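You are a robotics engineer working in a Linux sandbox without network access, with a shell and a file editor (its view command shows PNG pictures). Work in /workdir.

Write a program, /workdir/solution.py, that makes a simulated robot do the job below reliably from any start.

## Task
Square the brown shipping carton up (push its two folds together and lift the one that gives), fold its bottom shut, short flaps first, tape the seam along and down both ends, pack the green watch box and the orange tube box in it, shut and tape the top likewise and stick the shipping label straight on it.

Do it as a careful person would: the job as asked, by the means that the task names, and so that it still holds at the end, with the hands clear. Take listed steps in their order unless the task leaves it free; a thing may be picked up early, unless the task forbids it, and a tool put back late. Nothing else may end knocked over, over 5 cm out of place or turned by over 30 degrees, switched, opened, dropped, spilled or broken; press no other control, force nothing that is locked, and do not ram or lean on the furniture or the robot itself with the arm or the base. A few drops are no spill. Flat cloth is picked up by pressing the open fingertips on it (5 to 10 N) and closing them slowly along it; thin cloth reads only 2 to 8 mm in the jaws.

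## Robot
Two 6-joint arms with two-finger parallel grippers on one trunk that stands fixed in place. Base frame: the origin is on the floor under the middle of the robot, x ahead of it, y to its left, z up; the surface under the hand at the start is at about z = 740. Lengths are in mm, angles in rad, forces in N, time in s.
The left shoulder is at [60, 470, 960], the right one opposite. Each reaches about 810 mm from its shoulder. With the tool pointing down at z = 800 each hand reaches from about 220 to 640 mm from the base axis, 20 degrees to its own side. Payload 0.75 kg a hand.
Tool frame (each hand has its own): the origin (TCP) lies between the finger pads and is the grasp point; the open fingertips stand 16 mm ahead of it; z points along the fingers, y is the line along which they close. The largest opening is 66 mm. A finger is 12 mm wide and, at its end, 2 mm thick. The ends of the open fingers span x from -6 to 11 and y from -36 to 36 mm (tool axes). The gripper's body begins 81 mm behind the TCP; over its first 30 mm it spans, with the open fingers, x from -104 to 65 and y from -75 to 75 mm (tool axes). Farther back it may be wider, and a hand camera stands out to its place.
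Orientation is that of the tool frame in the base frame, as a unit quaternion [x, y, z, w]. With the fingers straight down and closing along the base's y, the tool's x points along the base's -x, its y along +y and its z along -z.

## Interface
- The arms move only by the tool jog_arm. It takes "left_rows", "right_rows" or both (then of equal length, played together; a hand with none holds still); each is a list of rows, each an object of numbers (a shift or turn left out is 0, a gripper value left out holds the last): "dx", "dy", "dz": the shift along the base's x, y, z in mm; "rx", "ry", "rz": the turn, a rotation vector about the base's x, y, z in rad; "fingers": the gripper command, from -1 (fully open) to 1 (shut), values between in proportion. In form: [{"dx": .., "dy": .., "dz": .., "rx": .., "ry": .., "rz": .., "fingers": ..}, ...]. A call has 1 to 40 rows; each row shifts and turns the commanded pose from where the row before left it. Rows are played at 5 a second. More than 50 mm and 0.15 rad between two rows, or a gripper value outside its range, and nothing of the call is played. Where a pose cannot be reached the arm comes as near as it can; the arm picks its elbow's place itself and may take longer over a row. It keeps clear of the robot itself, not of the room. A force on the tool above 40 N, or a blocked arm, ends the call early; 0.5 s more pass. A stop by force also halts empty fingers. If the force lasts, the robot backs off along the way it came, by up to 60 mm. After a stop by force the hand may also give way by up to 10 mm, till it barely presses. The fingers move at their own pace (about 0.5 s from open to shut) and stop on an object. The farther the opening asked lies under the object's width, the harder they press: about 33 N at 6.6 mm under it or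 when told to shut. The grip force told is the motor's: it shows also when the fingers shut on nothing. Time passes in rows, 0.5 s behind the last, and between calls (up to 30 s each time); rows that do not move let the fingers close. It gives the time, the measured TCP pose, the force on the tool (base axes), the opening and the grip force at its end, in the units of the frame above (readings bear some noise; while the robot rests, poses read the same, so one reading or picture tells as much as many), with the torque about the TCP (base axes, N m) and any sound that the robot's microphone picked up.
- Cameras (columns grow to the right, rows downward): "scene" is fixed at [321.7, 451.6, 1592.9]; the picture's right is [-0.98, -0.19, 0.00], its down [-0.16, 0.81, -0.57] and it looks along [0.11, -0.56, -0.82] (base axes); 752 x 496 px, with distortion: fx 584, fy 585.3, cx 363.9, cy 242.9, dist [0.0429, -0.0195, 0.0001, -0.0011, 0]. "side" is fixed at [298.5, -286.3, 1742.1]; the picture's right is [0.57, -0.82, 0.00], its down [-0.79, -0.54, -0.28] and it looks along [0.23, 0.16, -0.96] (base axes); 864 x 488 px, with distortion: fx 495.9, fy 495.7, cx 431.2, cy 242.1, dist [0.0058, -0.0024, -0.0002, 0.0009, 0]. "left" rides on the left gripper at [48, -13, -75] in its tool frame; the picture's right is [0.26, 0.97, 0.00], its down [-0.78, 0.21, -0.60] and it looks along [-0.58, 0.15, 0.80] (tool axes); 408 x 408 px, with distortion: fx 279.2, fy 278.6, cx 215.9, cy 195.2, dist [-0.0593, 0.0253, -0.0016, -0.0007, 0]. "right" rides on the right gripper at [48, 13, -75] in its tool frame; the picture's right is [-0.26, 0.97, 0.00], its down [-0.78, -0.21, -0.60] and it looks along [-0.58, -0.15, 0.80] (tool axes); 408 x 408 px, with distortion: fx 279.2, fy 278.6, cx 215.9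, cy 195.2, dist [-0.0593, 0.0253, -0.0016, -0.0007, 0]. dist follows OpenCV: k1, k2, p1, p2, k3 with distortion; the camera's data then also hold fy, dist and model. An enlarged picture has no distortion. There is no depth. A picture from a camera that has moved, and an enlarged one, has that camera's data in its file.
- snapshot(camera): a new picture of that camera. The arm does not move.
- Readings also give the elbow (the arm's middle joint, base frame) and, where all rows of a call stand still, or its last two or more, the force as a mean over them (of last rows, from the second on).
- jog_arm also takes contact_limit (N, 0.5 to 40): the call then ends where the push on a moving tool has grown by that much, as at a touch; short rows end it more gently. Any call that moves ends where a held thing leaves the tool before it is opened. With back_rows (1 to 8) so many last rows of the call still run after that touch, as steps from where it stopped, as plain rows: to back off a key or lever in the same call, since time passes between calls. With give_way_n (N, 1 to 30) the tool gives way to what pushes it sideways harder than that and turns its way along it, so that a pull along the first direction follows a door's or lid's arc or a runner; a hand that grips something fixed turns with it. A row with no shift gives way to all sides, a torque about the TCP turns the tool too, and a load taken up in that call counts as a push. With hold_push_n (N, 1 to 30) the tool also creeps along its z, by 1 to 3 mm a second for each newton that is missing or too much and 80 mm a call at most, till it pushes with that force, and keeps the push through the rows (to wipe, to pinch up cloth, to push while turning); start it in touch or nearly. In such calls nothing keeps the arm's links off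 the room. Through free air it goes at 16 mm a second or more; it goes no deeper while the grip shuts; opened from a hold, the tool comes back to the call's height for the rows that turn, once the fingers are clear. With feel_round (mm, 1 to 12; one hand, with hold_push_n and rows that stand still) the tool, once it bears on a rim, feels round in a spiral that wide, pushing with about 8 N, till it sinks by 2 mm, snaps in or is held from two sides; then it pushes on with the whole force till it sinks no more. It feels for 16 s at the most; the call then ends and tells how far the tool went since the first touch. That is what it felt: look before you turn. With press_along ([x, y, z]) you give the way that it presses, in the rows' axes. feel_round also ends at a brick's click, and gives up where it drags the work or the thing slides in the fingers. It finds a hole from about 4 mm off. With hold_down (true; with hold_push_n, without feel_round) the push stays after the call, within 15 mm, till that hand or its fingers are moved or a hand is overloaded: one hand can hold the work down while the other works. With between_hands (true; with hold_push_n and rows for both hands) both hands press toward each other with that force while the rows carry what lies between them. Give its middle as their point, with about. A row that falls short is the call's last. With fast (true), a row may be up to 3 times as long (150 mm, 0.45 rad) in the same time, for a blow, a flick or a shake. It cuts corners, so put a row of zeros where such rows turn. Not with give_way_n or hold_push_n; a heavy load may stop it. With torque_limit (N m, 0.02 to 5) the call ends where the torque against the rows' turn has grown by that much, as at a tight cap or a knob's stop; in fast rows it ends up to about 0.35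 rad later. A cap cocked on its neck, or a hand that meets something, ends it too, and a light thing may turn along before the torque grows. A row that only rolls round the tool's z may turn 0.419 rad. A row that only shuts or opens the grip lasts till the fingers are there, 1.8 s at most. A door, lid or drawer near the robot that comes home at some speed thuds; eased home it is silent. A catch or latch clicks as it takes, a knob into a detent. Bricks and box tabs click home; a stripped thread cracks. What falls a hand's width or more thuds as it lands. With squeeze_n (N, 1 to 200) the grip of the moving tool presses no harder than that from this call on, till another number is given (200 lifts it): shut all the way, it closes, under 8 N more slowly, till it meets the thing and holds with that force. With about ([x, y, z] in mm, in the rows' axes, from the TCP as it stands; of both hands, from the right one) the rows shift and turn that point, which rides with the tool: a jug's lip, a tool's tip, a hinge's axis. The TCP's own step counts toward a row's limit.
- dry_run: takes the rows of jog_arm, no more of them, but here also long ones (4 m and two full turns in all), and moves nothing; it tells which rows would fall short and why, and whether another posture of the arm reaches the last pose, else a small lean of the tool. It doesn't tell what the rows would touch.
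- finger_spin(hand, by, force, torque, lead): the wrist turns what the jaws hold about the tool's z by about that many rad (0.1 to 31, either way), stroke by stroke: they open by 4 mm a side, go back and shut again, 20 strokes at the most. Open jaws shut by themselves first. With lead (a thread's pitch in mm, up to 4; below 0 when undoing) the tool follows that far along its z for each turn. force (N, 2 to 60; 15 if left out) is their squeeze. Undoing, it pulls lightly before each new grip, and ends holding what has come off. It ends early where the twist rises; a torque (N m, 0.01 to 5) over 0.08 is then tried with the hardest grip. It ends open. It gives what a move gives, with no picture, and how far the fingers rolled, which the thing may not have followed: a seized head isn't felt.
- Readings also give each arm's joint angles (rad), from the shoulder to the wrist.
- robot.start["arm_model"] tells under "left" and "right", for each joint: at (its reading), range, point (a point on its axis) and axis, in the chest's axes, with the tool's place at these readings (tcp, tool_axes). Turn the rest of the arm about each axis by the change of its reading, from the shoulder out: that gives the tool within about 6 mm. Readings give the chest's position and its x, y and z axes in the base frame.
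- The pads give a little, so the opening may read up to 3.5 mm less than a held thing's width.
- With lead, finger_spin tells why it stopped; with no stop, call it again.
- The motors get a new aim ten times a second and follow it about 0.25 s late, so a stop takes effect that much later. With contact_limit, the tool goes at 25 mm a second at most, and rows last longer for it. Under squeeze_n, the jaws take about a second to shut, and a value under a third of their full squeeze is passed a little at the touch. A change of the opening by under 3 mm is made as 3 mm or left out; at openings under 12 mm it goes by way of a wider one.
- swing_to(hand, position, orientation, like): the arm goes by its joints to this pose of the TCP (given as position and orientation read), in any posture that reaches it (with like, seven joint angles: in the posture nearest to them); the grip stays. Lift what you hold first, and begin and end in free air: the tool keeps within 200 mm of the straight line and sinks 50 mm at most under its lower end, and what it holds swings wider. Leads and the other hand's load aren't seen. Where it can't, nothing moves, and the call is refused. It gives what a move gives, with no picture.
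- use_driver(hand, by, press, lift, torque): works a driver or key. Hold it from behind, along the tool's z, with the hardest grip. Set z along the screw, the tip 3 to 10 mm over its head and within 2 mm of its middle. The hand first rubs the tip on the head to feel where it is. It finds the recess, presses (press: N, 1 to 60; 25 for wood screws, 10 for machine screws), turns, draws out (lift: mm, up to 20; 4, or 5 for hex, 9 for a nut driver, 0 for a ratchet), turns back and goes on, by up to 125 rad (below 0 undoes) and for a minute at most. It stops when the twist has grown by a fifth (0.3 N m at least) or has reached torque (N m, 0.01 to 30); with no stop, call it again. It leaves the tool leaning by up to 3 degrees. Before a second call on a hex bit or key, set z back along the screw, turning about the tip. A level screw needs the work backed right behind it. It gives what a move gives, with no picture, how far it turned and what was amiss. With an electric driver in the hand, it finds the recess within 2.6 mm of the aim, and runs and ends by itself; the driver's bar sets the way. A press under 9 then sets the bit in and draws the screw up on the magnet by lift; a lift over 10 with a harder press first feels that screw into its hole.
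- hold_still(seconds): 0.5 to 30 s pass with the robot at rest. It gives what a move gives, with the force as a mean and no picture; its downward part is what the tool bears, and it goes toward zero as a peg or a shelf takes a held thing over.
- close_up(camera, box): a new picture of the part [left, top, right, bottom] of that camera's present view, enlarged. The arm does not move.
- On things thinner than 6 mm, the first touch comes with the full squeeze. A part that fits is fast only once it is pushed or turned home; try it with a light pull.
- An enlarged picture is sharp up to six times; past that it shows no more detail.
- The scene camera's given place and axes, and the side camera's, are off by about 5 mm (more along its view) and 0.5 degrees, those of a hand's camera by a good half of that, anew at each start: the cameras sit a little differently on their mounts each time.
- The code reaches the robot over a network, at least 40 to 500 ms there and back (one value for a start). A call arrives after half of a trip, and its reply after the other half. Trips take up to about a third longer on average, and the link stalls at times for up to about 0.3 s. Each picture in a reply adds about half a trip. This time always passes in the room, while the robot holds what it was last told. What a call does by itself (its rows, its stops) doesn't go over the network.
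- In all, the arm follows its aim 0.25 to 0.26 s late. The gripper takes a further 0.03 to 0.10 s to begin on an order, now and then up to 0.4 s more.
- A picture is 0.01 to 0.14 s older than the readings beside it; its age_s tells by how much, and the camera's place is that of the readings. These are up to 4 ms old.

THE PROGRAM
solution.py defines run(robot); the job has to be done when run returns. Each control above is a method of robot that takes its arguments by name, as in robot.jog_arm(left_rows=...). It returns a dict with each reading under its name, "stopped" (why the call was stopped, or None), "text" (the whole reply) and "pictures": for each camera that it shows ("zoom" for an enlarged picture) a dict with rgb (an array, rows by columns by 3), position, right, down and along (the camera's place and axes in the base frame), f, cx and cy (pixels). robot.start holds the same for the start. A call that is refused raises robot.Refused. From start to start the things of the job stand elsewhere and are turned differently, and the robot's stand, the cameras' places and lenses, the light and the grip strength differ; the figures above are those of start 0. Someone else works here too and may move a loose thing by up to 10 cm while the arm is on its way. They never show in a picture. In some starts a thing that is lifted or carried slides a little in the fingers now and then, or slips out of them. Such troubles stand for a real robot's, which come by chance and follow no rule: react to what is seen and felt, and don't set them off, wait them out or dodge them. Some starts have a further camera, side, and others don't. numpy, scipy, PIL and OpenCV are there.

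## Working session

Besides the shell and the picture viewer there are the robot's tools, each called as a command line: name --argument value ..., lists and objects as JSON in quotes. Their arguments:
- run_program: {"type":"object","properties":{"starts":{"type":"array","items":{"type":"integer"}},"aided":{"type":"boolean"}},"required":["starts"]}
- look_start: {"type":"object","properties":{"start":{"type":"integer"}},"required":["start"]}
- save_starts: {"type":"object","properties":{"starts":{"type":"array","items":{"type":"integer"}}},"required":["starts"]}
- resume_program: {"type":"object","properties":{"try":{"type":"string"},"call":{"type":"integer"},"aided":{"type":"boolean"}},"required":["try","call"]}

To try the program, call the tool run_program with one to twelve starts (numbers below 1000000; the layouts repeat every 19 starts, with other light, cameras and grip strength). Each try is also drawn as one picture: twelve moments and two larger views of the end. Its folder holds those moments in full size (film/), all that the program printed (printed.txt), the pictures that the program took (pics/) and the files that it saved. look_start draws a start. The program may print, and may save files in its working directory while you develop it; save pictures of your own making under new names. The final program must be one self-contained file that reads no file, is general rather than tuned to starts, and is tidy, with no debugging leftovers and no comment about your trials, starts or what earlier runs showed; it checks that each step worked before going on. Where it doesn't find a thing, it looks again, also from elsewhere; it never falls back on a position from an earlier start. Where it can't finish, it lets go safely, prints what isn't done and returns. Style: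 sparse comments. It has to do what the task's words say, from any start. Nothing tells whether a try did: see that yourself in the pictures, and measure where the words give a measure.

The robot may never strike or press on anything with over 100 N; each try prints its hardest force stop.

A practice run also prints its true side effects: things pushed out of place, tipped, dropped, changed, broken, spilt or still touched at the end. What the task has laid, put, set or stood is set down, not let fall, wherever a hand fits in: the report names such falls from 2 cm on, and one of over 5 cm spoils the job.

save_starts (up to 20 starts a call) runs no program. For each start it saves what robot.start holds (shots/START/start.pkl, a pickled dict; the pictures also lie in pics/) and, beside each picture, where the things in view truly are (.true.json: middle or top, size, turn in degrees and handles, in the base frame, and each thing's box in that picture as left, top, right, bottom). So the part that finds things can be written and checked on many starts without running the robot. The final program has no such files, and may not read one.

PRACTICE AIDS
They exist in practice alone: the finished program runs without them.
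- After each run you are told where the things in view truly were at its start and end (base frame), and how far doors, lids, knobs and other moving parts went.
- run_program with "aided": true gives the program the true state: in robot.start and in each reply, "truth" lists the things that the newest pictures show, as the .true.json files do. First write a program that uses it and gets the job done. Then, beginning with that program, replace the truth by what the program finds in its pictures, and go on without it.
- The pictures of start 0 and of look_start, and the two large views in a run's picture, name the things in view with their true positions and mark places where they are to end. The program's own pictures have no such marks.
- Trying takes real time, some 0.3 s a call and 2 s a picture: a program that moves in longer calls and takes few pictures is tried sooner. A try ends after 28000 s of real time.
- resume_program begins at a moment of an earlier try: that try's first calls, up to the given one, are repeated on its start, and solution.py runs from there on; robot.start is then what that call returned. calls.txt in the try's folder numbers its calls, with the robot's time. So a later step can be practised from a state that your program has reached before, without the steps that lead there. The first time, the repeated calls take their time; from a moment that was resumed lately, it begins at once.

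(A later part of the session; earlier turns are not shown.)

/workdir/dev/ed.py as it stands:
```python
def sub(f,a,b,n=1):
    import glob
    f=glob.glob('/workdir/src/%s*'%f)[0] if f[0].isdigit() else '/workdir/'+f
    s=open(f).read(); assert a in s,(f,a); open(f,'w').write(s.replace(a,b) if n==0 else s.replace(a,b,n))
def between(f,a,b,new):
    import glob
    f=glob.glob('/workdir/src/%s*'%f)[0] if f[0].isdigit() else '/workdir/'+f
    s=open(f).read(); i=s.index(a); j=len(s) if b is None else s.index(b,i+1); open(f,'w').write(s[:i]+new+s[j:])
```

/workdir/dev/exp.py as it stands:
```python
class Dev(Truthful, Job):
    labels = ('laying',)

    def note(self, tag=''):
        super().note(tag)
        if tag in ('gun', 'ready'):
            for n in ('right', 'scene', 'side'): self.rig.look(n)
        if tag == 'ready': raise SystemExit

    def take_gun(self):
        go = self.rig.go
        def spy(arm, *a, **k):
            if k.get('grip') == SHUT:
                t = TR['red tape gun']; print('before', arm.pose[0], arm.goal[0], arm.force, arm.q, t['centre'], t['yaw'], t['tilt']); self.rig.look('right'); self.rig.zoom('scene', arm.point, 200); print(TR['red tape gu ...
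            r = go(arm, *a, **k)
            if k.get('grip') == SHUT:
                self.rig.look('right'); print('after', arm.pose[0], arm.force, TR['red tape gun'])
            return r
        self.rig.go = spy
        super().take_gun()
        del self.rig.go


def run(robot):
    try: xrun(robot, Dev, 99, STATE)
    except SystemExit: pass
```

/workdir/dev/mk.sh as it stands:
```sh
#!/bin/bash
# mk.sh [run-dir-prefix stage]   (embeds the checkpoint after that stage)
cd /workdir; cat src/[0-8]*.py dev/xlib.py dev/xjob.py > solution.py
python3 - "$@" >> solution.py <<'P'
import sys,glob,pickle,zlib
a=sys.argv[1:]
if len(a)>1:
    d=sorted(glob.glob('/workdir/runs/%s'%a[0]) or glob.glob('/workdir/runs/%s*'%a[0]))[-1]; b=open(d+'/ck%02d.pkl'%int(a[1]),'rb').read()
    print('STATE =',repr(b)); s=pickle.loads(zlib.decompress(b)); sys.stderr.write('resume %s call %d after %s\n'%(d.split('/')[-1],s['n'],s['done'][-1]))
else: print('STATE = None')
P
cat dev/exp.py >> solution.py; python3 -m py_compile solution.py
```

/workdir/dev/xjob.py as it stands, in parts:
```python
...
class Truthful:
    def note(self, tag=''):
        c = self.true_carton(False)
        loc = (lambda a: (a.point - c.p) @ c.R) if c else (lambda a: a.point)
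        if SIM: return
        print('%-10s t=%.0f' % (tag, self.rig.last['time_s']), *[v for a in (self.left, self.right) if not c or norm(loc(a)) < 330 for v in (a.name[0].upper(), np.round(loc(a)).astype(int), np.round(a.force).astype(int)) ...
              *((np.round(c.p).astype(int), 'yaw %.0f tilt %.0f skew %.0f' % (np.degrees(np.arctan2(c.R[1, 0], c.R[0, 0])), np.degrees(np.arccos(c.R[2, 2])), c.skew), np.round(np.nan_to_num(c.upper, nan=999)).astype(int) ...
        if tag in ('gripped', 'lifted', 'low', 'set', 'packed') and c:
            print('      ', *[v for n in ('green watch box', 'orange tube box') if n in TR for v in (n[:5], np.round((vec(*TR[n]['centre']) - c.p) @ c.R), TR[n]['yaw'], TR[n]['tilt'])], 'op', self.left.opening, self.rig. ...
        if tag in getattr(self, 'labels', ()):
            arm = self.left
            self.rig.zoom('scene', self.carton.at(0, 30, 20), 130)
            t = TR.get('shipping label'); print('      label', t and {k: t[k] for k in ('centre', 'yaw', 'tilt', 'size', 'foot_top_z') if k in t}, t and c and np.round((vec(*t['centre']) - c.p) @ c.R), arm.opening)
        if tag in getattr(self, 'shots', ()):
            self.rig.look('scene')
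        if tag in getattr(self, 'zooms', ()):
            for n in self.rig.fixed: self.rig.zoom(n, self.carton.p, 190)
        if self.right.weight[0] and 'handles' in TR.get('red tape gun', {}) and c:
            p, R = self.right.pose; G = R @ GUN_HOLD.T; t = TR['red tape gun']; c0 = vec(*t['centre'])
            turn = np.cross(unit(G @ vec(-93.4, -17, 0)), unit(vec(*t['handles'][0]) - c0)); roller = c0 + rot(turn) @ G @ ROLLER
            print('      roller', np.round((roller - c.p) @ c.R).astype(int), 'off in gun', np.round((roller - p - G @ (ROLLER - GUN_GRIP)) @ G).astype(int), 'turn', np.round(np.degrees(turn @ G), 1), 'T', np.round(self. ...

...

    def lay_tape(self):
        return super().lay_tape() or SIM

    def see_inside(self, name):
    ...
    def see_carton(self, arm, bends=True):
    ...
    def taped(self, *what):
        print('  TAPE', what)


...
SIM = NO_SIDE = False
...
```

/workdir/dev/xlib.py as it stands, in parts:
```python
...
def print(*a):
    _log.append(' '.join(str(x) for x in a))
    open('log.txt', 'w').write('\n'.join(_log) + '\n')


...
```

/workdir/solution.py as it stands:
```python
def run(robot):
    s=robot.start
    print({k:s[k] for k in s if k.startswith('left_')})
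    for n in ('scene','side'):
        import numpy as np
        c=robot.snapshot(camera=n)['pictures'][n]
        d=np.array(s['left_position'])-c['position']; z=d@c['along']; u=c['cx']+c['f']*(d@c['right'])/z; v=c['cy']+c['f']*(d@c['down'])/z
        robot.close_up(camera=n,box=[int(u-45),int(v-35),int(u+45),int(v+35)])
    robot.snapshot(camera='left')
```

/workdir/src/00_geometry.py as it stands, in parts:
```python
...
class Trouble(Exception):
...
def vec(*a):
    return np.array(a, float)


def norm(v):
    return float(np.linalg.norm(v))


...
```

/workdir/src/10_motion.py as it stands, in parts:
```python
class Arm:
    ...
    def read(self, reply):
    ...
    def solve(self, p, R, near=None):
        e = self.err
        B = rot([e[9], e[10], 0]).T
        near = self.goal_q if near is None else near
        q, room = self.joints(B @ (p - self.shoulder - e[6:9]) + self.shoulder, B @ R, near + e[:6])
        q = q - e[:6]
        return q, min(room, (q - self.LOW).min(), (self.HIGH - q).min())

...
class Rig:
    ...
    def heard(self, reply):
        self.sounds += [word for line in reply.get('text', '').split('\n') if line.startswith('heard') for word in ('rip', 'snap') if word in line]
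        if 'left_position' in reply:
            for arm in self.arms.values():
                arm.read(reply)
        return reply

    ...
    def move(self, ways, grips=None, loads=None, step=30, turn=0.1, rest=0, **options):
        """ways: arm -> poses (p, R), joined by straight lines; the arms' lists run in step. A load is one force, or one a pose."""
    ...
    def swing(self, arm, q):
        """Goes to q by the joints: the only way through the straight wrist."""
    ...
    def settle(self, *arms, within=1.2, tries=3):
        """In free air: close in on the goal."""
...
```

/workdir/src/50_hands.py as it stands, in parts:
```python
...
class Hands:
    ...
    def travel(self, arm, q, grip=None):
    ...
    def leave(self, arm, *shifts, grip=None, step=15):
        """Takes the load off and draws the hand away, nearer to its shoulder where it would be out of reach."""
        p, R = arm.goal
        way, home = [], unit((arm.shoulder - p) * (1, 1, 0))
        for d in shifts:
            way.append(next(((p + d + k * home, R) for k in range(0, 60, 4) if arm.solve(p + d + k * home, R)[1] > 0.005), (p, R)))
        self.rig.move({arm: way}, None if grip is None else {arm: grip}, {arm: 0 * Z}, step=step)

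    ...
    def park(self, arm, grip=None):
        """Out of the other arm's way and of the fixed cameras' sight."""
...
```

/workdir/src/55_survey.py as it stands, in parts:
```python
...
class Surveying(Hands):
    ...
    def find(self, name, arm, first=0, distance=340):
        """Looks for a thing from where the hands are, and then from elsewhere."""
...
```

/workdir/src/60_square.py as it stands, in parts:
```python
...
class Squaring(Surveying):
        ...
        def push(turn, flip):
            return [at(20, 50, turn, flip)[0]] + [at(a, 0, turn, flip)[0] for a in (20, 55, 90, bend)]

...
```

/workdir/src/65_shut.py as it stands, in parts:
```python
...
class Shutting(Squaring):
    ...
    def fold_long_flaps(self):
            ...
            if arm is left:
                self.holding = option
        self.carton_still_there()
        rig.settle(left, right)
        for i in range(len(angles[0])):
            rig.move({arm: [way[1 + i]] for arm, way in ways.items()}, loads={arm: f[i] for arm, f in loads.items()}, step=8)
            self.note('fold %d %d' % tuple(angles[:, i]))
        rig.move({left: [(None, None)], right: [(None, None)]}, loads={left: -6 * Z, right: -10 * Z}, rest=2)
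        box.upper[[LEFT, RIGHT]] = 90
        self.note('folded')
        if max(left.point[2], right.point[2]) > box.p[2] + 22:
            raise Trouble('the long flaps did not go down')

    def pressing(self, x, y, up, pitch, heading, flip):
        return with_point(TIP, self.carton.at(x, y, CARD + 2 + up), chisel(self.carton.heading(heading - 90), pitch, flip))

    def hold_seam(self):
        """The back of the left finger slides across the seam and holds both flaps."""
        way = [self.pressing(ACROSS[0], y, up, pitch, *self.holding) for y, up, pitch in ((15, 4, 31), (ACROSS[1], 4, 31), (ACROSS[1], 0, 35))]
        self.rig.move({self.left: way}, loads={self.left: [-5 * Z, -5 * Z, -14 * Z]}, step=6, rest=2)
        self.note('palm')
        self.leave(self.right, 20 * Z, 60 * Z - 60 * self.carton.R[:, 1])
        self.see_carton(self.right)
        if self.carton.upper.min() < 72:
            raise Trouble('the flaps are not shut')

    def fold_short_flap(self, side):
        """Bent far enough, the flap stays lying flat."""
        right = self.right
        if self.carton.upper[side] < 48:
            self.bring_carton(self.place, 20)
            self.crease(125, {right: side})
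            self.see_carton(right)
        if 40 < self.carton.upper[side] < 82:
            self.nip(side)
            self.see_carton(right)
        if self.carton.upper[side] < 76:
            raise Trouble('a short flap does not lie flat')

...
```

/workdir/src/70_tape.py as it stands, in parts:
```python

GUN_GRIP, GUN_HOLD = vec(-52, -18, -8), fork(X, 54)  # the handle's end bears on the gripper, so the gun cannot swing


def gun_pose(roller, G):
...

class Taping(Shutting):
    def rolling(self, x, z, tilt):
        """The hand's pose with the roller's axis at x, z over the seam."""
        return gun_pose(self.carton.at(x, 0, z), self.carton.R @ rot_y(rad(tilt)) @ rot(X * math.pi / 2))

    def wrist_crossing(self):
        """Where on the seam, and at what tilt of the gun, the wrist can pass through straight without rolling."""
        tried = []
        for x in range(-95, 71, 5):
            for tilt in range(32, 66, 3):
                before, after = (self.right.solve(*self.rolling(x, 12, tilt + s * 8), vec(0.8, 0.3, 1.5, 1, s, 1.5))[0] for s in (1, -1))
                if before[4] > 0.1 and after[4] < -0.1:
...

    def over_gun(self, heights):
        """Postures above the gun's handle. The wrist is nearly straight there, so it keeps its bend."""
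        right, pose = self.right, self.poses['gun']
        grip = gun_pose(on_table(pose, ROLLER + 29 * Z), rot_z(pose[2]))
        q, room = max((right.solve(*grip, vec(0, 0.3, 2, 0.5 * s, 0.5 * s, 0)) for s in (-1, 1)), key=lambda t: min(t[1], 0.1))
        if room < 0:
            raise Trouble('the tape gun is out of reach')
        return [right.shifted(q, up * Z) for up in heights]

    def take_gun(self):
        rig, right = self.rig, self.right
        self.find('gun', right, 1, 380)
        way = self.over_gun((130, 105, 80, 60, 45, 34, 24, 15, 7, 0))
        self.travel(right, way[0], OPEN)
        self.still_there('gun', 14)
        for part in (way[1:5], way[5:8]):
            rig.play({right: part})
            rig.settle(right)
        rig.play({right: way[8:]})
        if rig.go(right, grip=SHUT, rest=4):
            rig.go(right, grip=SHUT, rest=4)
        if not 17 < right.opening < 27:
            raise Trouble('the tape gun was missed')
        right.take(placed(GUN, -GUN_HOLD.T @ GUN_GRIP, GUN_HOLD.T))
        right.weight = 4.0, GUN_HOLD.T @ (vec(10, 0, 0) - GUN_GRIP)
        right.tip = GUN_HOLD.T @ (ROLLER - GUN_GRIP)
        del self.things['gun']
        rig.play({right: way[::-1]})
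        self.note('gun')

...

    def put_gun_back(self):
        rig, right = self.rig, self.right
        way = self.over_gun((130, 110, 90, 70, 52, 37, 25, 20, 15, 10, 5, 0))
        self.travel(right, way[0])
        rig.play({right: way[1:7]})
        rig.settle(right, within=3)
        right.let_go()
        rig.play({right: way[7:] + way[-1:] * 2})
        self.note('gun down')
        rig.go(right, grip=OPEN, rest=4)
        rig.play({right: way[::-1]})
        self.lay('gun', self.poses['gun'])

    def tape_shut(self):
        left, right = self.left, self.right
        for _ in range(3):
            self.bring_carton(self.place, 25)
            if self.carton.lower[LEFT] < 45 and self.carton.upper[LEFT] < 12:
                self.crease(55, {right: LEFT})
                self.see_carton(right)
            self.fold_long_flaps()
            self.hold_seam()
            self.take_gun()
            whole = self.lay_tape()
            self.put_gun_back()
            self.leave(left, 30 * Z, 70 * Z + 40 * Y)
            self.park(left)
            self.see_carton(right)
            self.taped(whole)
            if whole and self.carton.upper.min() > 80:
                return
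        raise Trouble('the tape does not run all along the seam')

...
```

```bash
cd /workdir && cat src/55_survey.py; grep -h "NOTE" runs/058*/log.txt runs/057*/log.txt | grep -v heard | sed 's/[0-9.]\+/N/g' | cut -c1-150 | sort | uniq -c | sort -rn | head -20
```

```text
# How each thing looks, the region in which it is sought, the step of the search and the yaws.
SOUGHT = {'flat': (flat_model(), (280, -520), (640, 120), 20, np.arange(0, 180, 8)),
          'leaflet': (leaflet_model(), (650, -520), (960, 120), 20, np.arange(-30, 31, 6)),
          'gun': (gun_model(), (280, -780), (620, -250), 12, np.arange(-40, 41, 8)),
          'label': (label_model(), (440, -160), (720, 360), 10, np.arange(-48, 49, 8)),
          'green': (box_model('green'), (210, -130), (600, 420), 9, np.arange(0, 360, 15)),
          'orange': (box_model('orange'), (210, -130), (600, 420), 8, np.arange(0, 360, 15)),
          'board': (board_model(), (270, -60), (540, 360), 15, np.arange(-40, 41, 8))}
SHAPES = {'flat': block(6 * Z, np.eye(3), (SPAN, 258, 12)), 'leaflet': leaflet_solids(), 'gun': placed(GUN, 29 * Z, np.eye(3)),
          'label': np.concatenate([block(vec(26, 0, FEEDER[2] / 2), np.eye(3), FEEDER), block(FEEDER[2] * Z, np.eye(3), (*LABEL, 2))]),
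          'board': block(BOARD[2] / 2 * Z, np.eye(3), BOARD),
          **{name: block((BOARD[2] + size[2] / 2) * Z, np.eye(3), size) for name, size in GOODS.items()}}


class Surveying(Hands):
    def view(self, name, P=None, half=0):
        cam = self.rig.zoom(name, P, half) if half and name not in HANDS else self.rig.look(name)
        free = free_view(self.rig, cam)
        if name not in self.grey:
            self.grey[name] = table_tone(cam, free)
        return View(cam, free, self.grey[name])

    def views(self, points, least=0.25):
        """Pictures from all cameras that see enough of these points."""
        middle = points.mean(0)
        half = np.linalg.norm(points - middle, axis=1).max() + 70
        near = [h for h in HANDS if norm(self.rig.arms[h].point - middle) < 520]
        return [self.view(name, middle, half) for name in [*self.rig.fixed, *near] if self.share(name, points) >= least]

    def watch(self, arm, points, distance, anew=False, steep=False):
        """Takes the hand to where its camera sees the points and the arm hides few of them from the fixed cameras."""
        postures = view_postures(arm, points.mean(0), distance, self.rng, 0.4 if steep else 0.85) + [arm.goal_q] * (not anew and not steep)
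        ways = np.array([norm((q - arm.goal_q) * (3, 3, 2, 1, 1.5, 0.7)) for q in postures])
        picks = np.argsort(abs(ways - 2.5 * anew))[:50]
        gap = clearance(arm, [postures[i] for i in picks], self.around(arm), 66)
        worth = {i: sum((1.5 if name == arm.name else 1) * self.share(name, points, {arm: postures[i]}) for name in (arm.name, *self.rig.fixed))
                 - 0.12 * abs(ways[i] - 2.5 * anew) for i in picks[gap > 35]}
        if worth and ways[max(worth, key=worth.get)]:
            self.travel(arm, postures[max(worth, key=worth.get)], None if len(arm.held) else OPEN)

    def lay(self, name, pose):
        self.poses[name] = pose
        self.things[name] = placed(SHAPES[name], on_table(pose, 0 * Z), rot_z(pose[2]))

    def match(self, name, views, near=None):
        """The thing's pose in these pictures, first sought near its last place, or None."""
        model, low, high, step, yaws = SOUGHT[name]
        others = [self.things[n] for n in self.poses if n in self.things and n not in (name, 'board') and not {n, name} <= set(GOODS)]
        others.append(above(self.carton.panels(), TABLE + 45) if self.carton else solids())
        views = [view.without(np.concatenate(others)) for view in views]
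        for wide in [False] * (near is not None) + [True]:
            guesses = model.search(views, low, high, step, np.radians(yaws)) if wide else [near]
            if name == 'flat' and wide:
                guesses = [guesses[0], guesses[0] + (0, 0, math.pi)]
            pose, clear, shown = model.fit(views, guesses, 1.5 * step)
            if name in GOODS:  # it may rest on the board, on the table or on both
                fits = {floor: box_model(name, floor).fit(views, [pose], 8) for floor in (9, 4, 0)}
                self.floors[name] = max(fits, key=lambda floor: fits[floor][1] + 0.003 * floor)
                pose, clear, shown = fits[self.floors[name]]
            like = model.resemblance(views, pose)
            self.matched(name, views, pose, clear, shown, like)
            if shown > 0.4 and clear > (0.3 if name == 'leaflet' else 0.38) and like > (0.06 if name in ('leaflet', 'orange') else 0.15):
                return vec(*pose[:2], wrap(pose[2]))
        return None

    def matched(self, *found):
        pass

    def find(self, name, arm, first=0, distance=340):
        """Looks for a thing from where the hands are, and then from elsewhere."""
        _, low, high, _, _ = SOUGHT[name]
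        for attempt in range(first, 5):
            if name in self.things and attempt < 2:
                points = self.things[name][:, :8].reshape(-1, 3)
                points = np.vstack([points, (points + points.mean(0)) / 2])
            else:
                points, distance = grid(*(np.array([low, high]).T * 0.8 + np.add(low, high)[:, None] * 0.1), TABLE + 30, 70), 430
            if attempt:
                self.watch(arm, points, distance, attempt > 1)
            self.seen = self.views(points)
            pose = self.match(name, self.seen, self.poses.get(name))
            if pose is not None:
                self.lay(name, pose)
                return pose
        raise Trouble('the %s is not to be seen' % name)

    def still_there(self, name, within=9):
        """A last look from close by, before the hand closes in."""
        before = self.poses[name]
        pose = self.match(name, self.views(block_edges(self.things[name], 40)[:, :3]), before)
        if pose is not None and (norm((pose - before)[:2]) > within or abs(math.sin(pose[2] - before[2])) > within / 75):
            self.lay(name, pose)
            raise Trouble('the %s has been moved' % name)

    def carton_points(self):
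        return inner_points(self.carton.panels()[:8], 90)

    def see_carton(self, arm, bends=True):
        """Measures the opened carton; the hand goes to look, and looks again from elsewhere if need be."""
        for attempt in range(5):
            points = self.carton_points()
            self.watch(arm, np.vstack([points, WORK[::3]]) if attempt > 1 else points, 400 + 20 * attempt, attempt > 0)
            self.seen = self.views(points)
            for wide in (False, True):
                box, clear, shown = fit_carton(self.seen, self.carton, wide, bends)
                self.fitted(box, clear, shown, arm)
                if clear > 0.31 - 0.02 * attempt and shown > 0.6:
                    self.carton = box
                    return
        raise Trouble('the carton is not to be seen standing')

    def fitted(self, *found):
        pass

    def carton_still_there(self):
        self.seen = self.views(self.carton_points())
        pose, clear, shown = carton_model(self.carton).fit(self.seen, [self.carton.pose], 5)
        self.fitted(self.carton.moved(pose), clear, shown, None)
        if shown > 0.4 and clear < 0.21:
            raise Trouble('the carton has been moved')

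    def calibrate(self):
        """Finds the arms' and cameras' errors from pictures of the flat carton."""
        rig = self.rig

        def sight(name, pose, wide):
            cam = self.view(name, on_table(pose, 0 * Z), 270).cam
            found = match_flat(cam, free_view(rig, cam), pose, wide)
            return [(name, cam, found)] if found else []

        pose = self.poses['flat']
        for _ in range(3):
            sights = [s for name in rig.fixed for s in sight(name, pose, 18)]
            for arm, side in ((self.left, 1), (self.right, -1)):
                target = on_table(pose, side * np.clip(-200 - side * pose[1], 0, 100) * np.sign(math.sin(pose[2])) * X)
                postures = view_postures(arm, target, 335, self.rng)
                self.park(self.other(arm))
                postures = telling_views(arm, [q for q, gap in zip(postures, clearance(arm, postures, self.around(arm), 66)) if gap > 40], 6)
                while postures:
                    self.travel(arm, postures.pop(int(np.argmin([abs(q - arm.goal_q).sum() for q in postures]))), OPEN)
                    sights += sight(arm.name, pose, 48)
            self.watch(self.right, on_table(pose, grid((-170, 170), (-120, 120), 5, 60)), 430)
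            now = self.match('flat', [self.view(name) for name in rig.fixed], pose)
            if now is not None and norm((now - pose) * (1, 1, 200)) > 12:
                pose = now
            elif min(sum(name == hand for name, _, _ in sights) for hand in HANDS) >= 4:
                pose, misfit = self.adjust(pose, sights)
                if max(misfit) < 1.5:
                    return self.lay('flat', pose)
        raise Trouble('the arms could not be measured against the cameras')

    def adjust(self, pose, sights):
        return adjust(self.rig, pose, sights)

    def survey(self):
        rig, left, right = self.rig, self.left, self.right
        self.things = {'table': solids(corners((180, 1100), (-900, 900), (300, TABLE))), 'unseen': solids(corners((180, 1100), (-900, 900), (TABLE, TABLE + 90))),
                       'leaflet': placed(leaflet_solids(500), vec(725, -200, TABLE), np.eye(3))}
        self.park(left)
        for attempt in range(3):
            self.watch(right, WORK, 430, attempt > 0)
            views = [self.view(name) for name in rig.fixed]
            for name in ('flat', 'leaflet'):
                pose = self.match(name, views)
                if pose is not None:
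                    self.lay(name, pose)
            if 'flat' in self.poses:
                break
        else:
            raise Trouble('the flat carton is not to be seen')
        self.calibrate()
        seen = []
        for arm, names, region in ((right, ['gun'], grid((320, 600), (-680, -400), TABLE + 30, 70)),
                                   (left, ['label', 'green', 'orange', 'board'], grid((280, 640), (-20, 300), TABLE + 30, 70))):
            self.watch(arm, region, 420)
            views = self.views(region)
            seen += views
            for name in names:
                pose = self.match(name, views)
                self.lay(name, self.find(name, arm, 1) if pose is None else pose)
        seen += [self.view(name) for name in rig.fixed]
        pose = self.match('leaflet', seen, self.poses.get('leaflet'))
        if pose is not None:
            self.lay('leaflet', pose)
        self.edge = table_edge([view.without(np.concatenate([self.things[name] for name in self.poses])) for view in seen])
        del self.things['unseen']
        self.park(left)
     79   NOTE stopped in row N (right hand): the held thing left the tool; the commanded pose is now the measured one
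      4   NOTE stopped in row N (right hand): the force on the tool passed its limit at N N (the readings are from after the stop); the commanded pose is now 
      1   NOTE stopped in row N (left hand): the held thing left the tool; the commanded pose is now the measured one
      1   NOTE stopped in row N (left hand): the force on the tool passed its limit at N N (the readings are from after the stop); the commanded pose is now t
      1   NOTE left hand out of reach, approached as far as the arm can: row N (row N: the arm can't take that pose from this posture; short by N mm and N rad
```

```bash
cd /workdir && for f in runs/058*/log.txt runs/057*/log.txt; do grep -A1 "held thing left" $f | grep -v "NOTE\|^--" | awk '{print $1,$2}' | sed 's/t=.*//'; done | sort | uniq -c | sort -rn
```

```text
     42 nip 0.7
     31 nip 1.0
      5 nip 0.3
      1 trouble 
      1 ready 
      1 lifted 
      1 TROUBLE the
      1 TROUBLE something
```

```bash
cd /workdir && cat dev/ed.py && grep -h "fit?" runs/058*/log.txt runs/057*/log.txt | awk '{print $5}' | sort -n | head -30 | tr '\n' ' '; echo; grep -n "def fit_carton" -A42 src/28_sight.py; grep -n "def fit(" -B2 -A22 src/28_sight.py; cat dev/off2.py | head -40
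```

```text
def sub(f,a,b,n=1):
    import glob
    f=glob.glob('/workdir/src/%s*'%f)[0] if f[0].isdigit() else '/workdir/'+f
    s=open(f).read(); assert a in s,(f,a); open(f,'w').write(s.replace(a,b) if n==0 else s.replace(a,b,n))
def between(f,a,b,new):
    import glob
    f=glob.glob('/workdir/src/%s*'%f)[0] if f[0].isdigit() else '/workdir/'+f
    s=open(f).read(); i=s.index(a); j=len(s) if b is None else s.index(b,i+1); open(f,'w').write(s[:i]+new+s[j:])
0.13 0.14 0.19 0.20 0.21 0.21 0.21 0.21 0.21 0.22 0.22 0.23 0.24 0.24 0.24 0.24 0.25 0.25 0.25 0.25 0.26 0.27 0.27 0.27 0.27 0.28 0.28 0.28 0.29 0.29 
243:def fit_carton(views, box, wide=False, bends=True):
244-    """The carton's place, skew and flap angles that fit best, the clearness of its edges and how much of them shows."""
245-    def place(box, guesses, reach):
246-        pose, clear, shown = carton_model(box).fit(views, guesses, reach)
247-        return box.moved(pose), clear, shown
248-
249-    def bend(side, angles):
250-        def score(a):
251-            tape = 2 * max(0, sum(c.sum() for c in tape_edge(views, box, 2 - side))) if a == 90 else 0
252-            return tape + panel_score(views, box.but(upper=np.where(np.arange(4) == side, a, box.upper)), [4 + side]) - min(25, 0.6 * abs(a - expected.upper[side]))
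253-        box.upper[side] = max(angles, key=score)
254-
255-    expected = box
256-    loose = bends and max(box.lower[LEFT], box.upper[LEFT]) < 80
257-    guesses = carton_model(box).search(views, box.p - 130, box.p + 130, 12, box.yaw + np.radians(np.arange(-40, 41, 8))) if wide else []
258-    box, clear, shown = max((place(box.but(skew=box.skew + d), [box.pose] + guesses, 27) for d in ((0, -6, 6) if loose else (0,))), key=lambda fit: fit[1])
259-    if bends:
260-        for side in (LEFT, RIGHT):
261-            bend(side, [*range(-60, 61, 4)] + [90] * int(expected.upper[side] > 80))
262-        if box.upper[[LEFT, RIGHT]].max() < 80:
263-            for side in (FAR, NEAR):
264-                bend(side, range(-20, 141, 4))
265-        if loose:
266-            box.skew = max(box.skew + np.arange(-4, 5), key=lambda a: panel_score(views, box.but(skew=a), np.r_[0:4, 8:12]))
267-        box, clear, shown = place(box, [box.pose], 9)
268-    return box, clear, shown
145-        return found
146-
147:    def fit(self, views, guesses, reach=12.0):
148-        """The best pose near the guesses, the clearness of its edges there and how much of them shows."""
149-        fits = []
150-        for pose in guesses:
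151-            step = reach / 3
152-            while step > 0.2:
153-                poses = poses_round(pose, step, step / self.radius, 3 if step > 1.2 else 1)
154-                edges, shown = self.edge_score(views, poses) if step < 5 else (0, 0)
155-                score = self.colour_score(views, poses) + 2 * edges
156-                pose, step = poses[score.argmax()], step / 2
157-            fits.append((score.max(), pose, edges[score.argmax()] / max(shown[score.argmax()], 0.01), shown[score.argmax()]))
158-        return max(fits, key=lambda fit: fit[0])[1:]
159-
160-
161-def grid(x, y, z, step):
162-    return corners(*[np.linspace(a, b, max(2, round((b - a) / step) + 1)) for a, b in (x, y)], (z,))
163-
164-
165-def ring(x, y, z, step=20):
166-    P = corners(x, y, (z,))[[0, 1, 3, 2, 0]]
167-    return lines(zip(P, P[1:]), step)
168-
169-
import json,glob,pickle,sys,os
exec(''.join(open(f).read() for f in sorted(glob.glob('/workdir/src/[0-8]*.py'))))
from PIL import Image
np.set_printoptions(precision=1, suppress=True, linewidth=200)
def rundir(n=None,s=None):
    return sorted(glob.glob('/workdir/runs/'+('' if n is None else '%03d'%n)+'*'+('' if s is None else 'start%d'%s)))[-1]
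def loadpic(path):
    d=json.load(open(path[:-4]+'.json')); d['rgb']=np.array(Image.open(path).convert('RGB')); return d
def load(n,k,s=None):
    return Camera(loadpic(sorted(glob.glob(rundir(n,s)+'/pics/%03d_*.png'%k))[0]))
def rect(cam,o,ex,ey,xr,yr,s=3,grid=20,g=0.7):
    xs=np.arange(xr[0],xr[1],1/s); ys=np.arange(yr[1],yr[0],-1/s)
    P=np.asarray(o,float)+xs[None,:,None]*np.asarray(ex,float)+ys[:,None,None]*np.asarray(ey,float)
    uv=cam.project(P).astype(np.float32)
    im=cv2.remap(cam.rgb,uv[...,0],uv[...,1],cv2.INTER_LINEAR)
    im=(255*(im/255.)**g).astype(np.uint8)
    if grid:
        o2=im.copy()
        for x in range(int(np.ceil(xr[0]/grid)*grid),int(xr[1]),grid):
            c=int((x-xr[0])*s); cv2.line(o2,(c,0),(c,im.shape[0]),(0,255,255),1); cv2.putText(im,str(x),(c+1,10),0,0.33,(0,0,255))
        for y in range(int(np.ceil(yr[0]/grid)*grid),int(yr[1]),grid):
            c=int((yr[1]-y)*s); cv2.line(o2,(0,c),(im.shape[1],c),(0,255,255),1); cv2.putText(im,str(y),(1,c-2),0,0.33,(0,0,255))
        im=cv2.addWeighted(im,0.75,o2,0.25,0)
    return im
def save(im,n='a'): Image.fromarray(im).save('/workdir/v/%s.png'%n)
def tile(ims,cols,W,H=None):
    H=H or int(W*0.66); out=np.zeros((H*((len(ims)+cols-1)//cols),W*cols,3),np.uint8)
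    for k,a in enumerate(ims):
        s=min(W/a.shape[1],H/a.shape[0]); a=cv2.resize(a,(int(a.shape[1]*s),int(a.shape[0]*s)),interpolation=cv2.INTER_AREA)
        out[(k//cols)*H:(k//cols)*H+a.shape[0],(k%cols)*W:(k%cols)*W+a.shape[1]]=a
    return out
def outline(im,mask,col=(0,255,255)):
    im=np.ascontiguousarray(im); cv2.drawContours(im,cv2.findContours(mask.astype(np.uint8),cv2.RETR_LIST,cv2.CHAIN_APPROX_NONE)[0],-1,col,1); return im
def start(s): return pickle.load(open('/workdir/shots/%d/start.pkl'%s,'rb'))
def truth(s):
    T={}
    for f in glob.glob('/workdir/shots/%d/pics/*.true.json'%s):
        for t in json.load(open(f))['things']: T[t['name'].replace('brown shipping ','')]=t
    return T
class Stub:
```

```bash
cd /workdir && cat > /tmp/e.py <<'E'
exec(open('/workdir/dev/ed.py').read())
sub('70',"""so the gun cannot swing
""","""so the gun cannot swing
END, TOP, LEG = LONG / 2 + CARD + 8, CARD + 8, -52  # the way of the roller's axis round the carton
""")
between('70',"    def lay_tape(self):","    def put_gun_back(self):",'''    def roll(self, x, z, tilt, push, steer=Y, press=0 * X, **options):
        """Tells where the roller has got to. The way is trimmed by the hand's lag along the steered axes, and by the gun's play along the pressed one."""
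        right, box, aim = self.right, self.carton, vec(x, 0, z)
        p, R = self.rolling(x, z, tilt)
        for _ in range(3):
            play = self.play
            if self.rig.move({right: [(p + box.R @ (self.trim * steer + play * press), R)]}, loads={right: box.R @ vec(push[0], 0, push[1])}, step=6, turn=0.05, **options):
                raise Trouble('the tape gun was held up')
            at = (right.point - box.p) @ box.R
            self.trim = np.clip(self.trim + 0.7 * (aim - at), -20, 20) * steer
            self.play = np.clip((at - aim) @ press + 3, 0, 30)
            self.note('%d %d %d' % (x, z, tilt))
            if self.play < play + 4:
                break
        return at

    def begin_tape(self):
        """Up the far wall. The tape is heard to come off the roll if it has taken."""
        rig, left, right, box = self.rig, self.left, self.right, self.carton
        self.trim, self.play = np.zeros(3), 0
        self.travel(right, right.solve(*self.rolling(END + 28, LEG - 10, 80), vec(0.8, 0.3, 1.5, 1, 1, 1.5))[0])
        rig.settle(right)
        rig.move({left: [(None, None)]}, loads={left: box.R @ vec(4, 0, -23)})
        self.note('ready')
        self.roll(END, LEG, 80, (-4.5, 0), Y + Z, -X, rest=3)
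        rig.sounds.clear()
        for z in (-36, -20):
            self.roll(END, z, 80, (-4.5, 0), Y + Z, -X)
        if rig.sounds[-1:] == ['rip']:
            return True
        self.leave(right, (20 + self.play) * box.R[:, 0], 35 * box.R[:, 0] + 100 * Z)
        return False

    def finish_tape(self):
        """Round the far edge, along the seam and down the near wall, in the same strip."""
        rig, left, right, box, roll = self.rig, self.left, self.right, self.carton, self.roll
        _, cross, tilt, beyond = self.wrist_crossing()
        rig.sounds.clear()
        wall = roll(END, -5, 80, (-4.5, 0), Y + Z, -X)[0] + 2
        roll(wall + 2, 6, 80, (-6, 0), Y + Z)
        at, up = roll(wall + 1, TOP + 5, 79, (-5, 0), Y + Z), 5
        while at[0] > wall - 17 and up < 28:
            at, up = roll(wall - 8, TOP + up, 77, (-3, 0), Y + 0.7 * Z), up + 4
        roll(wall - 10, TOP, 75, (-3, -8))
        if roll(70, TOP, np.interp(70, (cross, END), (tilt + 8, 72)), (-2, -7), Y, -Z)[0] > 78:
            raise Trouble('the roller caught on the far corner')
        rig.move({left: [(None, None)] + [self.pressing(*spot, up, 35, *self.holding) for spot, up in ((ACROSS, 15), (ASIDE, 15), (ASIDE, 0), (ASIDE, 0))]},
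                 loads={left: [0 * Z, 0 * Z, 0 * Z, 0 * Z, box.R @ vec(-2, 0, -20)]}, step=8, rest=2)
        self.note('aside')
        for x in np.linspace(70, cross, 2 + (70 - cross) // 35)[1:]:
            roll(x, TOP, np.interp(x, (cross, END), (tilt + 8, 72)), (-2, -6), Y, -Z)
        rig.swing(right, right.solve(*self.rolling(cross, TOP - self.play, tilt - 8), beyond)[0])
        self.note('after')
        for x in np.linspace(cross, -100, 2 + (100 + cross) // 35)[1:]:
            roll(x, TOP, min(28, tilt - 10), (-2, -6), Y, -Z)
        roll(-END - 5, TOP, 28, (0, -4))
        for out in (5, 10, 15, 20):
            if roll(-END - out, -6, 28, (0, -2))[2] < -6:
                break
        whole = 'snap' not in rig.sounds and rig.sounds.count('rip') > 3
        rig.sounds.clear()
        for z in (-12, -24, -36):
            roll(-END, z, 28, (7.5, -1), Y, X)
        whole = whole and 'snap' not in rig.sounds and 'rip' in rig.sounds
        x, _, z = roll(-END, LEG, 28, (7.5, -1), Y, X)
        self.note('near leg')
        self.leave(right, -(25 + self.play) * box.R[:, 0] - 4 * Z, -(30 + self.play) * box.R[:, 0] + 100 * Z)
        self.note('taped')
        return whole and x < -90 and z < LEG + 10

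''')
between('70',"            self.take_gun()\n            whole","        raise Trouble('the tape does not",'''            for _ in range(3):
                self.take_gun()
                begun = self.begin_tape()
                whole = begun and self.finish_tape()
                self.put_gun_back()
                if begun:
                    break
            self.leave(left, 30 * Z, 70 * Z + 40 * Y)
            self.park(left)
            self.see_carton(right)
            self.taped(whole)
            if whole and self.carton.upper.min() > 80:
                return
''')
sub('65',"box.upper[[LEFT, RIGHT]] = 90\n","box.upper[:] = 90\n")
sub('65',"((15, 4, 31), (ACROSS[1], 4, 31), (ACROSS[1], 0, 35))","((15, 4, 28), (ACROSS[1], 4, 28), (ACROSS[1], 0, 35))")
sub('65',"""        self.note('palm')
""","""        self.note('palm')
        if self.left.opening > 1.5:
            raise Trouble('a finger caught in the seam')
""")
sub('dev/xjob.py',"""    def lay_tape(self):
        return super().lay_tape() or SIM
""","""    def begin_tape(self):
        if SIM: self.rig.sounds = type('L', (list,), dict(clear=lambda s: None))(['rip'])
        r = super().begin_tape()
        if not r: print('  TAPE not begun')
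        return r

    def finish_tape(self):
        return super().finish_tape() or SIM
""")
sub('dev/xjob.py',"'op %.1f' % self.right.opening,","'op %.1f %.1f' % (self.left.opening, self.right.opening),")
sub('10',"""        self.sounds += [word for line in reply.get('text', '').split('\\n') if line.startswith('heard') for word in ('rip', 'snap') if word in line]""",
"""        self.sounds += [word for line in reply.get('text', '').split('\\n') if line.startswith('heard') for word in re.findall('rip|snap', line)]""")
E
python3 /tmp/e.py; head -20 src/00_geometry.py; grep -n "\bEND\b\|\bTOP\b\|\bLEG\b\|self\.play\b\|self\.trim\|def roll" src/*.py | grep -v 70_tape; printf "class Dev(Truthful, Job):\n    labels = ('laying',)\n\n\ndef run(robot):\n    xrun(robot, Dev, 99, STATE)\n" > dev/exp.py; grep -h "heard" runs/058*/log.txt | sort | uniq -c | sort -rn | head
```

```text
import contextlib
import copy
import functools
import math
import numpy as np
import cv2
from scipy.ndimage import map_coordinates
from scipy.optimize import least_squares
from scipy.sparse.csgraph import dijkstra
from scipy.spatial.transform import Rotation

TABLE = 740.0
X, Y, Z = np.eye(3)
HANDS = ('left', 'right')
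OPEN, SHUT = -1.0, 1.0
rad = math.radians


class Trouble(Exception):
    pass
src/10_motion.py:239:        return self.play({arm: qs[1:] + qs[-1:] * rest for arm, qs in joints.items()}, grips, loads, **options)
src/10_motion.py:261:                why = self.play({arm: joints + towards(q0, straight + bent)}, grips) or self.swing(arm, straight - bent)
src/10_motion.py:267:        return self.play({arm: joints}, grips)
src/10_motion.py:296:            self.play(goals)
src/75_pack.py:13:        def roll(side):
    298   NOTE heard: rip
     32   NOTE heard: snap
     21   NOTE heard: snap, rip
      8   NOTE heard: rip, rip
      4   NOTE heard: rip, snap, rip
      1   NOTE heard: thud / stopped in row 6 (left hand): the held thing left the tool; the commanded pose is now the measured one
      1   NOTE heard: thud / stopped in row 4 (right hand): the held thing left the tool; the commanded pose is now the measured one
      1   NOTE heard: rip, snap
```

```bash
cd /workdir && sed -i 's/^import math$/import math\nimport re/' src/00_geometry.py && sed -i 's/self\.play\b/self.give/g; s/play = self.give/give = self.give/; s/+ play \* press/+ give * press/; s/< play + 4/< give + 4/' src/70_tape.py && grep -n "give" src/70_tape.py | head -20; for s in 51 48 43; do echo "## $s"; grep -E "match gun|^gun|TROUBLE|thud|MOVED|^ready|TAPE|force on" -A0 runs/058_start$s/log.txt | grep -v "^--" | cut -c1-170; grep -A1 "^gun  \|^ready" runs/058_start$s/log.txt | grep roller | cut -c1-120; done
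```

```text
63:            give = self.give
64:            if self.rig.move({right: [(p + box.R @ (self.trim * steer + give * press), R)]}, loads={right: box.R @ vec(push[0], 0, push[1])}, step=6, turn=0.05, **options):
68:            self.give = np.clip((at - aim) @ press + 3, 0, 30)
70:            if self.give < give + 4:
77:        self.trim, self.give = np.zeros(3), 0
88:        self.leave(right, (20 + self.give) * box.R[:, 0], 35 * box.R[:, 0] + 100 * Z)
109:        rig.swing(right, right.solve(*self.rolling(cross, TOP - self.give, tilt - 8), beyond)[0])
124:        self.leave(right, -(25 + self.give) * box.R[:, 0] - 4 * Z, -(30 + self.give) * box.R[:, 0] + 100 * Z)
## 51
  match gun     [ 456 -495]   10 views 3 clear 0.62 shown 3.0 like 0.98 err [3 1] 1
  match gun     [ 456 -495]   10 views 4 clear 0.62 shown 3.2 like 0.97 err [4 0] 1
  match gun     [ 456 -495]    9 views 4 clear 0.65 shown 1.9 like 1.00 err [4 1] 0
gun        t=558 L [ -2 -11   2] [ 2  1 12] op 21.8 [ 373 -112  922] yaw 5 tilt 0 skew -1 [92 88 91 90] [0 1 0 1]
ready      t=570 L [ -2 -11   1] [-1 -2 14] R [146   0 -66] [ 2  0 -5] op 21.8 [ 373 -112  922] yaw 5 tilt 0 skew -1 [92 88 91 90] [0 1 0 1]
gun down   t=625 L [ 2 43  1] [ 3  0 15] op 21.8 [ 393 -100  922] yaw 9 tilt 0 skew -1 [91 90 91 52] [0 6 0 0]
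  TAPE (False,)
  match gun     [ 469 -496]   10 views 4 clear 0.63 shown 3.4 like 0.99 err [3 2] 1
  match gun     [ 470 -496]    9 views 4 clear 0.63 shown 2.1 like 1.00 err [4 2] 1
gun        t=704 L [ -7 -20   2] [-1  1 10] op 21.6 [ 389 -111  922] yaw 9 tilt 0 skew 1 [90 87 90 90] [0 0 0 2]
  NOTE heard: thud / stopped in row 4 (right hand): the held thing left the tool; the commanded pose is now the measured one
TROUBLE something slipped out of the right hand
  match gun     [ 482 -528]   -2 views 4 clear 0.05 shown 3.5 like -0.31 err [-9 42] -33
  match gun     [ 494 -568]   32 views 4 clear 0.61 shown 3.6 like 0.99 err [3 3] 1
  match gun     [ 493 -568]   31 views 4 clear 0.62 shown 2.7 like 1.00 err [3 2] 1
gun        t=779 L [ -5 -18   2] [1 0 8] op 21.6 [385 -92 922] yaw 8 tilt 0 skew 1 [90 87 90 90] [0 0 0 2]
ready      t=792 L [ -6 -18   2] [-1  1 13] R [145   3 -64] [ 6  3 -3] op 21.6 [385 -92 922] yaw 8 tilt 0 skew 1 [90 87 90 90] [0 0 0 2]
gun down   t=845 L [ 7 52  1] [ 2  0 10] op 21.6 [394 -88 922] yaw 10 tilt 0 skew 1 [90 90 90 90] [0 1 0 2]
  TAPE (np.True_,)
  match gun     [ 492 -567]   34 views 4 clear 0.61 shown 3.7 like 0.94 err [4 1] 0
  match gun     [ 492 -568]   34 views 4 clear 0.60 shown 2.9 like 0.96 err [3 0] 0
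gun        t=1352 L [ 0 -4  1] [-2  5 11] op 21.6 [ 365 -116  848] yaw 1 tilt 0 skew -1 [90 90 90 90] [90 90 90 90]
ready      t=1364 L [ 0 -4  1] [-3  4 15] R [144   1 -64] [ 2  1 -6] op 21.6 [ 365 -116  848] yaw 1 tilt 0 skew -1 [90 90 90 90] [90 90 90 90]
gun down   t=1416 L [12 51  2] [ 2 -3 13] op 21.6 [ 370 -117  848] yaw 3 tilt 0 skew -1 [90 90 90 90] [90 90 90 90]
  TAPE (np.True_,)
  MOVED label [17. -2.] yaw -81 tilt 55 z 891.0 t=1472
  MOVED label [-185. -209.] yaw -88 tilt 60 z 933.0 t=1496
  MOVED label [-180. -201.] yaw -87 tilt 56 z 934.0 t=1500
  MOVED label [-190. -204.] yaw -88 tilt 50 z 892.0 t=1505
  MOVED label [-197. -203.] yaw -87 tilt 32 z 880.0 t=1507
  MOVED label [-205. -203.] yaw -87 tilt 14 z 867.0 t=1510
      roller [ 178 -427   34] off in gun [-5 -1 -2] turn [-0.1  0.3 -0.3] T [-0.1  0.2  0.1]
      roller [144  35 -68] off in gun [  2  -3 -35] turn [-1.3  7.3 -0.4] T [-0.   0.1 -0. ]
      roller [ 146 -437   34] off in gun [-2 -3  3] turn [ 0.1 -0.8 -0.9] T [-0.1  0.2  0.1]
      roller [ 184 -467    4] off in gun [-4  2  5] turn [ 0.2 -1.1  0.3] T [-0.3  0.2 -0. ]
      roller [145  -2 -63] off in gun [-1  1  5] turn [ 0.1 -0.7  0.4] T [-0.   0.1  0. ]
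      roller [ 256 -417   71] off in gun [-3  1  0] turn [ 0.  -0.1  0.2] T [-0.3  0.2  0. ]
      roller [144  -1 -63] off in gun [0 0 2] turn [ 0.1 -0.6  0.2] T [ 0.   0.  -0.1]
## 48
  match gun     [ 438 -416]    3 views 3 clear 0.58 shown 2.6 like 0.67 err [-1  0] 0
  NOTE stopped in row 3 (right hand): the force on the tool passed its limit at 46 N (the readings are from after the stop); the commanded pose is now the measured one
  match gun     [ 438 -416]    3 views 4 clear 0.64 shown 2.8 like 0.81 err [-1  0] -0
  match gun     [ 440 -419]    7 views 4 clear 0.64 shown 1.0 like 0.96 err [ 1 -3] 4
gun        t=445 L [ -8 -15   2] [ 0  3 10] op 22.0 [ 369 -103  922] yaw 3 tilt 0 skew 1 [91 87 92 90] [0 1 0 2]
ready      t=453 L [ -8 -15   2] [ 0 -2 16] R [146   1 -62] [-6 -3 -5] op 22.0 [ 369 -103  922] yaw 3 tilt 0 skew 1 [91 87 92 90] [0 1 0 2]
gun down   t=505 L [ 6 43  2] [ 2 -1 14] op 21.6 [377 -97 922] yaw 3 tilt 0 skew -2 [90 90 91 48] [0 4 0 0]
  TAPE (False,)
  match gun     [ 444 -412]    4 views 4 clear 0.64 shown 3.0 like 0.97 err [0 1] -0
  match gun     [ 444 -414]    4 views 4 clear 0.67 shown 1.1 like 0.97 err [ 0 -1] -0
gun        t=576 L [ -3 -22   2] [0 2 9] op 21.6 [371 -99 922] yaw 3 tilt 0 skew 2 [90 86 90 90] [0 1 0 1]
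ready      t=586 L [ -4 -23   2] [-1  0 15] R [144  -1 -63] [ 4  1 -4] op 21.6 [371 -99 922] yaw 3 tilt 0 skew 2 [90 86 90 90] [0 1 0 1]
  NOTE stopped in row 2 (right hand): the force on the tool passed its limit at 46 N (the readings are from after the stop); the commanded pose is now the measured one
gun down   t=639 L [ -5 -23   1] [ 1 -1  1] op 21.6 [377 -32 922] yaw 4 tilt 0 skew 3 [90 88 90 90] [0 2 0 0]
TROUBLE the carton is not to be seen standing
      roller [ 195 -354   19] off in gun [  4  13 -26] turn [-1.2  6.5  4.1] T [-0.1  0.2 -0. ]
      roller [155  24 -65] off in gun [  5   8 -23] turn [-1.2  6.5  3.2] T [-0.   0.  -0.1]
      roller [ 198 -362  -11] off in gun [ -7   4 -53] turn [-1.4  7.5  1.3] T [-0.1  0.2  0. ]
      roller [140  52 -57] off in gun [ -7  -3 -53] turn [-1.6  8.6 -0.3] T [-0.1  0.2  0. ]
## 43
  match gun     [ 422 -494]   12 views 3 clear 0.61 shown 3.0 like 0.67 err [3 1] 0
  match gun     [ 422 -494]   12 views 4 clear 0.63 shown 3.5 like 0.91 err [3 1] 0
  match gun     [ 422 -494]   12 views 4 clear 0.62 shown 2.4 like 1.00 err [3 1] 0
gun        t=481 L [ -6 -17   2] [ 0  2 10] op 21.6 [ 371 -106  922] yaw 2 tilt 0 skew 1 [92 87 93 90] [0 0 0 1]
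ready      t=493 L [ -6 -17   2] [-3  2 14] R [143   5 -63] [ 4  2 -4] op 21.6 [ 371 -106  922] yaw 2 tilt 0 skew 1 [92 87 93 90] [0 0 0 1]
gun down   t=552 L [ 8 51  2] [ 2  0 15] op 21.1 [ 372 -106  922] yaw 3 tilt 0 skew 1 [92 90 92 90] [0 0 0 1]
  TAPE (False,)
  match gun     [ 421 -494]   15 views 4 clear 0.59 shown 3.5 like 0.98 err [ 3 -1] 1
  match gun     [ 421 -492]   15 views 4 clear 0.62 shown 2.4 like 1.00 err [3 1] 1
gun        t=651 L [ -8 -15   2] [ 0  2 10] op 21.6 [ 374 -110  922] yaw 4 tilt 0 skew 1 [91 90 92 90] [ 0 -1  0  4]
ready      t=664 L [ -8 -15   2] [-2  1 15] R [141   2 -65] [ 3  2 -4] op 21.6 [ 374 -110  922] yaw 4 tilt 0 skew 1 [91 90 92 90] [ 0 -1  0  4]
gun down   t=723 L [ 8 49  2] [ 0  1 16] op 21.6 [ 375 -110  922] yaw 4 tilt 0 skew 1 [91 90 91 90] [ 0 -1  0  3]
  TAPE (np.True_,)
  match gun     [ 423 -493]   18 views 4 clear 0.58 shown 3.6 like 0.98 err [5 1] 1
  match gun     [ 422 -493]   17 views 4 clear 0.59 shown 2.5 like 1.00 err [4 1] 0
gun        t=1280 L [ -1 -17   2] [-2  7 12] op 21.9 [ 365 -103  848] yaw -0 tilt 0 skew -1 [90 87 90 90] [90 90 90 90]
ready      t=1291 L [  0 -17   2] [-3  5 17] R [143   3 -62] [-4 -2 -4] op 21.9 [ 365 -104  848] yaw 0 tilt 0 skew -1 [90 87 90 90] [90 90 90 90]
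gun down   t=1352 L [10 49  2] [ 1 -2 14] op 21.9 [ 365 -103  848] yaw 0 tilt 0 skew -1 [91 90 91 53] [90 90 90 90]
  TAPE (False,)
  match gun     [ 432 -494]   18 views 4 clear 0.61 shown 3.6 like 0.99 err [3 2] 1
  match gun     [ 432 -494]   17 views 4 clear 0.60 shown 2.6 like 1.00 err [4 1] 0
gun        t=1448 L [ -1 -20   2] [-1  4 11] op 21.9 [ 365 -103  848] yaw 0 tilt 0 skew -1 [90 86 90 90] [90 90 90 90]
ready      t=1462 L [ -2 -20   2] [-1  2 14] R [143   2 -65] [ 5  3 -4] op 21.9 [ 366 -103  848] yaw 0 tilt 0 skew -1 [90 86 90 90] [90 90 90 90]
gun down   t=1521 L [ 8 48  2] [ 0  0 15] op 21.6 [ 366 -103  848] yaw 0 tilt 0 skew -1 [90 90 90 90] [90 90 90 90]
  TAPE (np.True_,)
  MOVED label [16.  0.] yaw -83 tilt 55 z 889.0 t=1569
  MOVED label [-189. -182.] yaw -89 tilt 58 z 934.0 t=1576
  MOVED label [-185. -178.] yaw -89 tilt 55 z 931.0 t=1581
  MOVED label [-202. -181.] yaw -89 tilt 31 z 879.0 t=1589
  MOVED label [-206. -178.] yaw -89 tilt 14 z 866.0 t=1592
      roller [ 167 -404   44] off in gun [-2  5  3] turn [ 0.1 -0.6  1.8] T [-0.2  0.2  0. ]
      roller [146  -1 -63] off in gun [0 3 6] turn [ 0.2 -0.9  1.5] T [ 0.1  0.1 -0.1]
      roller [ 154 -403   44] off in gun [-4 -1  4] turn [ 0.2 -1.2 -0.1] T [-0.2  0.2  0.1]
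      roller [139  -4 -65] off in gun [-1 -2  6] turn [ 0.2 -1.2 -0.2] T [0.1 0.2 0. ]
      roller [ 190 -389  113] off in gun [-5  0  2] turn [ 0.1 -0.8  0.3] T [-0.1  0.2  0. ]
      roller [141  15 -63] off in gun [  0  -2 -12] turn [-0.4  2.5 -0.1] T [0.  0.2 0. ]
      roller [ 199 -393  113] off in gun [-5 -2  6] turn [ 0.3 -1.5 -0.4] T [-0.2  0.3 -0. ]
      roller [139  -6 -63] off in gun [-3 -4  8] turn [ 0.3 -1.5 -0.6] T [0.  0.2 0. ]
```

```bash
cd /workdir && cat > /tmp/e.py <<'E'
exec(open('/workdir/dev/ed.py').read())
sub('70',"""class Taping(Shutting):
""","""class Taping(Shutting):
    gun_home, gun_out = None, False

""")
sub('70',"def over_gun(self, heights):","def over_gun(self, pose, heights):")
sub('70',"right, pose = self.right, self.poses['gun']","right = self.right")
sub('70',"""        self.find('gun', right, 1, 380)
        way = self.over_gun((130,""","""        pose = self.find('gun', right, 1, 380)
        if not self.gun_out and (self.gun_home is None or norm((pose - self.gun_home)[:2]) > 30):
            self.gun_home = pose
        way = self.over_gun(pose, (130,""")
sub('70',"""        del self.things['gun']
""","""        del self.things['gun']
        self.gun_out = True
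""")
sub('70',"way = self.over_gun((130, 110,","way = self.over_gun(self.gun_home, (130, 110,")
sub('70',"""        self.lay('gun', self.poses['gun'])""","""        self.lay('gun', self.gun_home)
        self.gun_out = False""")
sub('55',"(280, -780), (620, -250), 12, np.arange(-40, 41, 8))","(280, -780), (660, -230), 12, np.arange(-64, 65, 8))")
E
python3 /tmp/e.py; dev/mk.sh; time dev/simall "1 14" 2>&1 | tail -5; tail -3 /tmp/sim_1.log
```

```text
  choose right push room 20.0 (0, 1) [ 0.09  0.42  2.06  1.49  1.45 -0.9 ]
TROUBLE a finger caught in the seam
GAVE UP a finger caught in the seam
real	0m4.343s
user	0m7.643s
sys	0m0.188s
```

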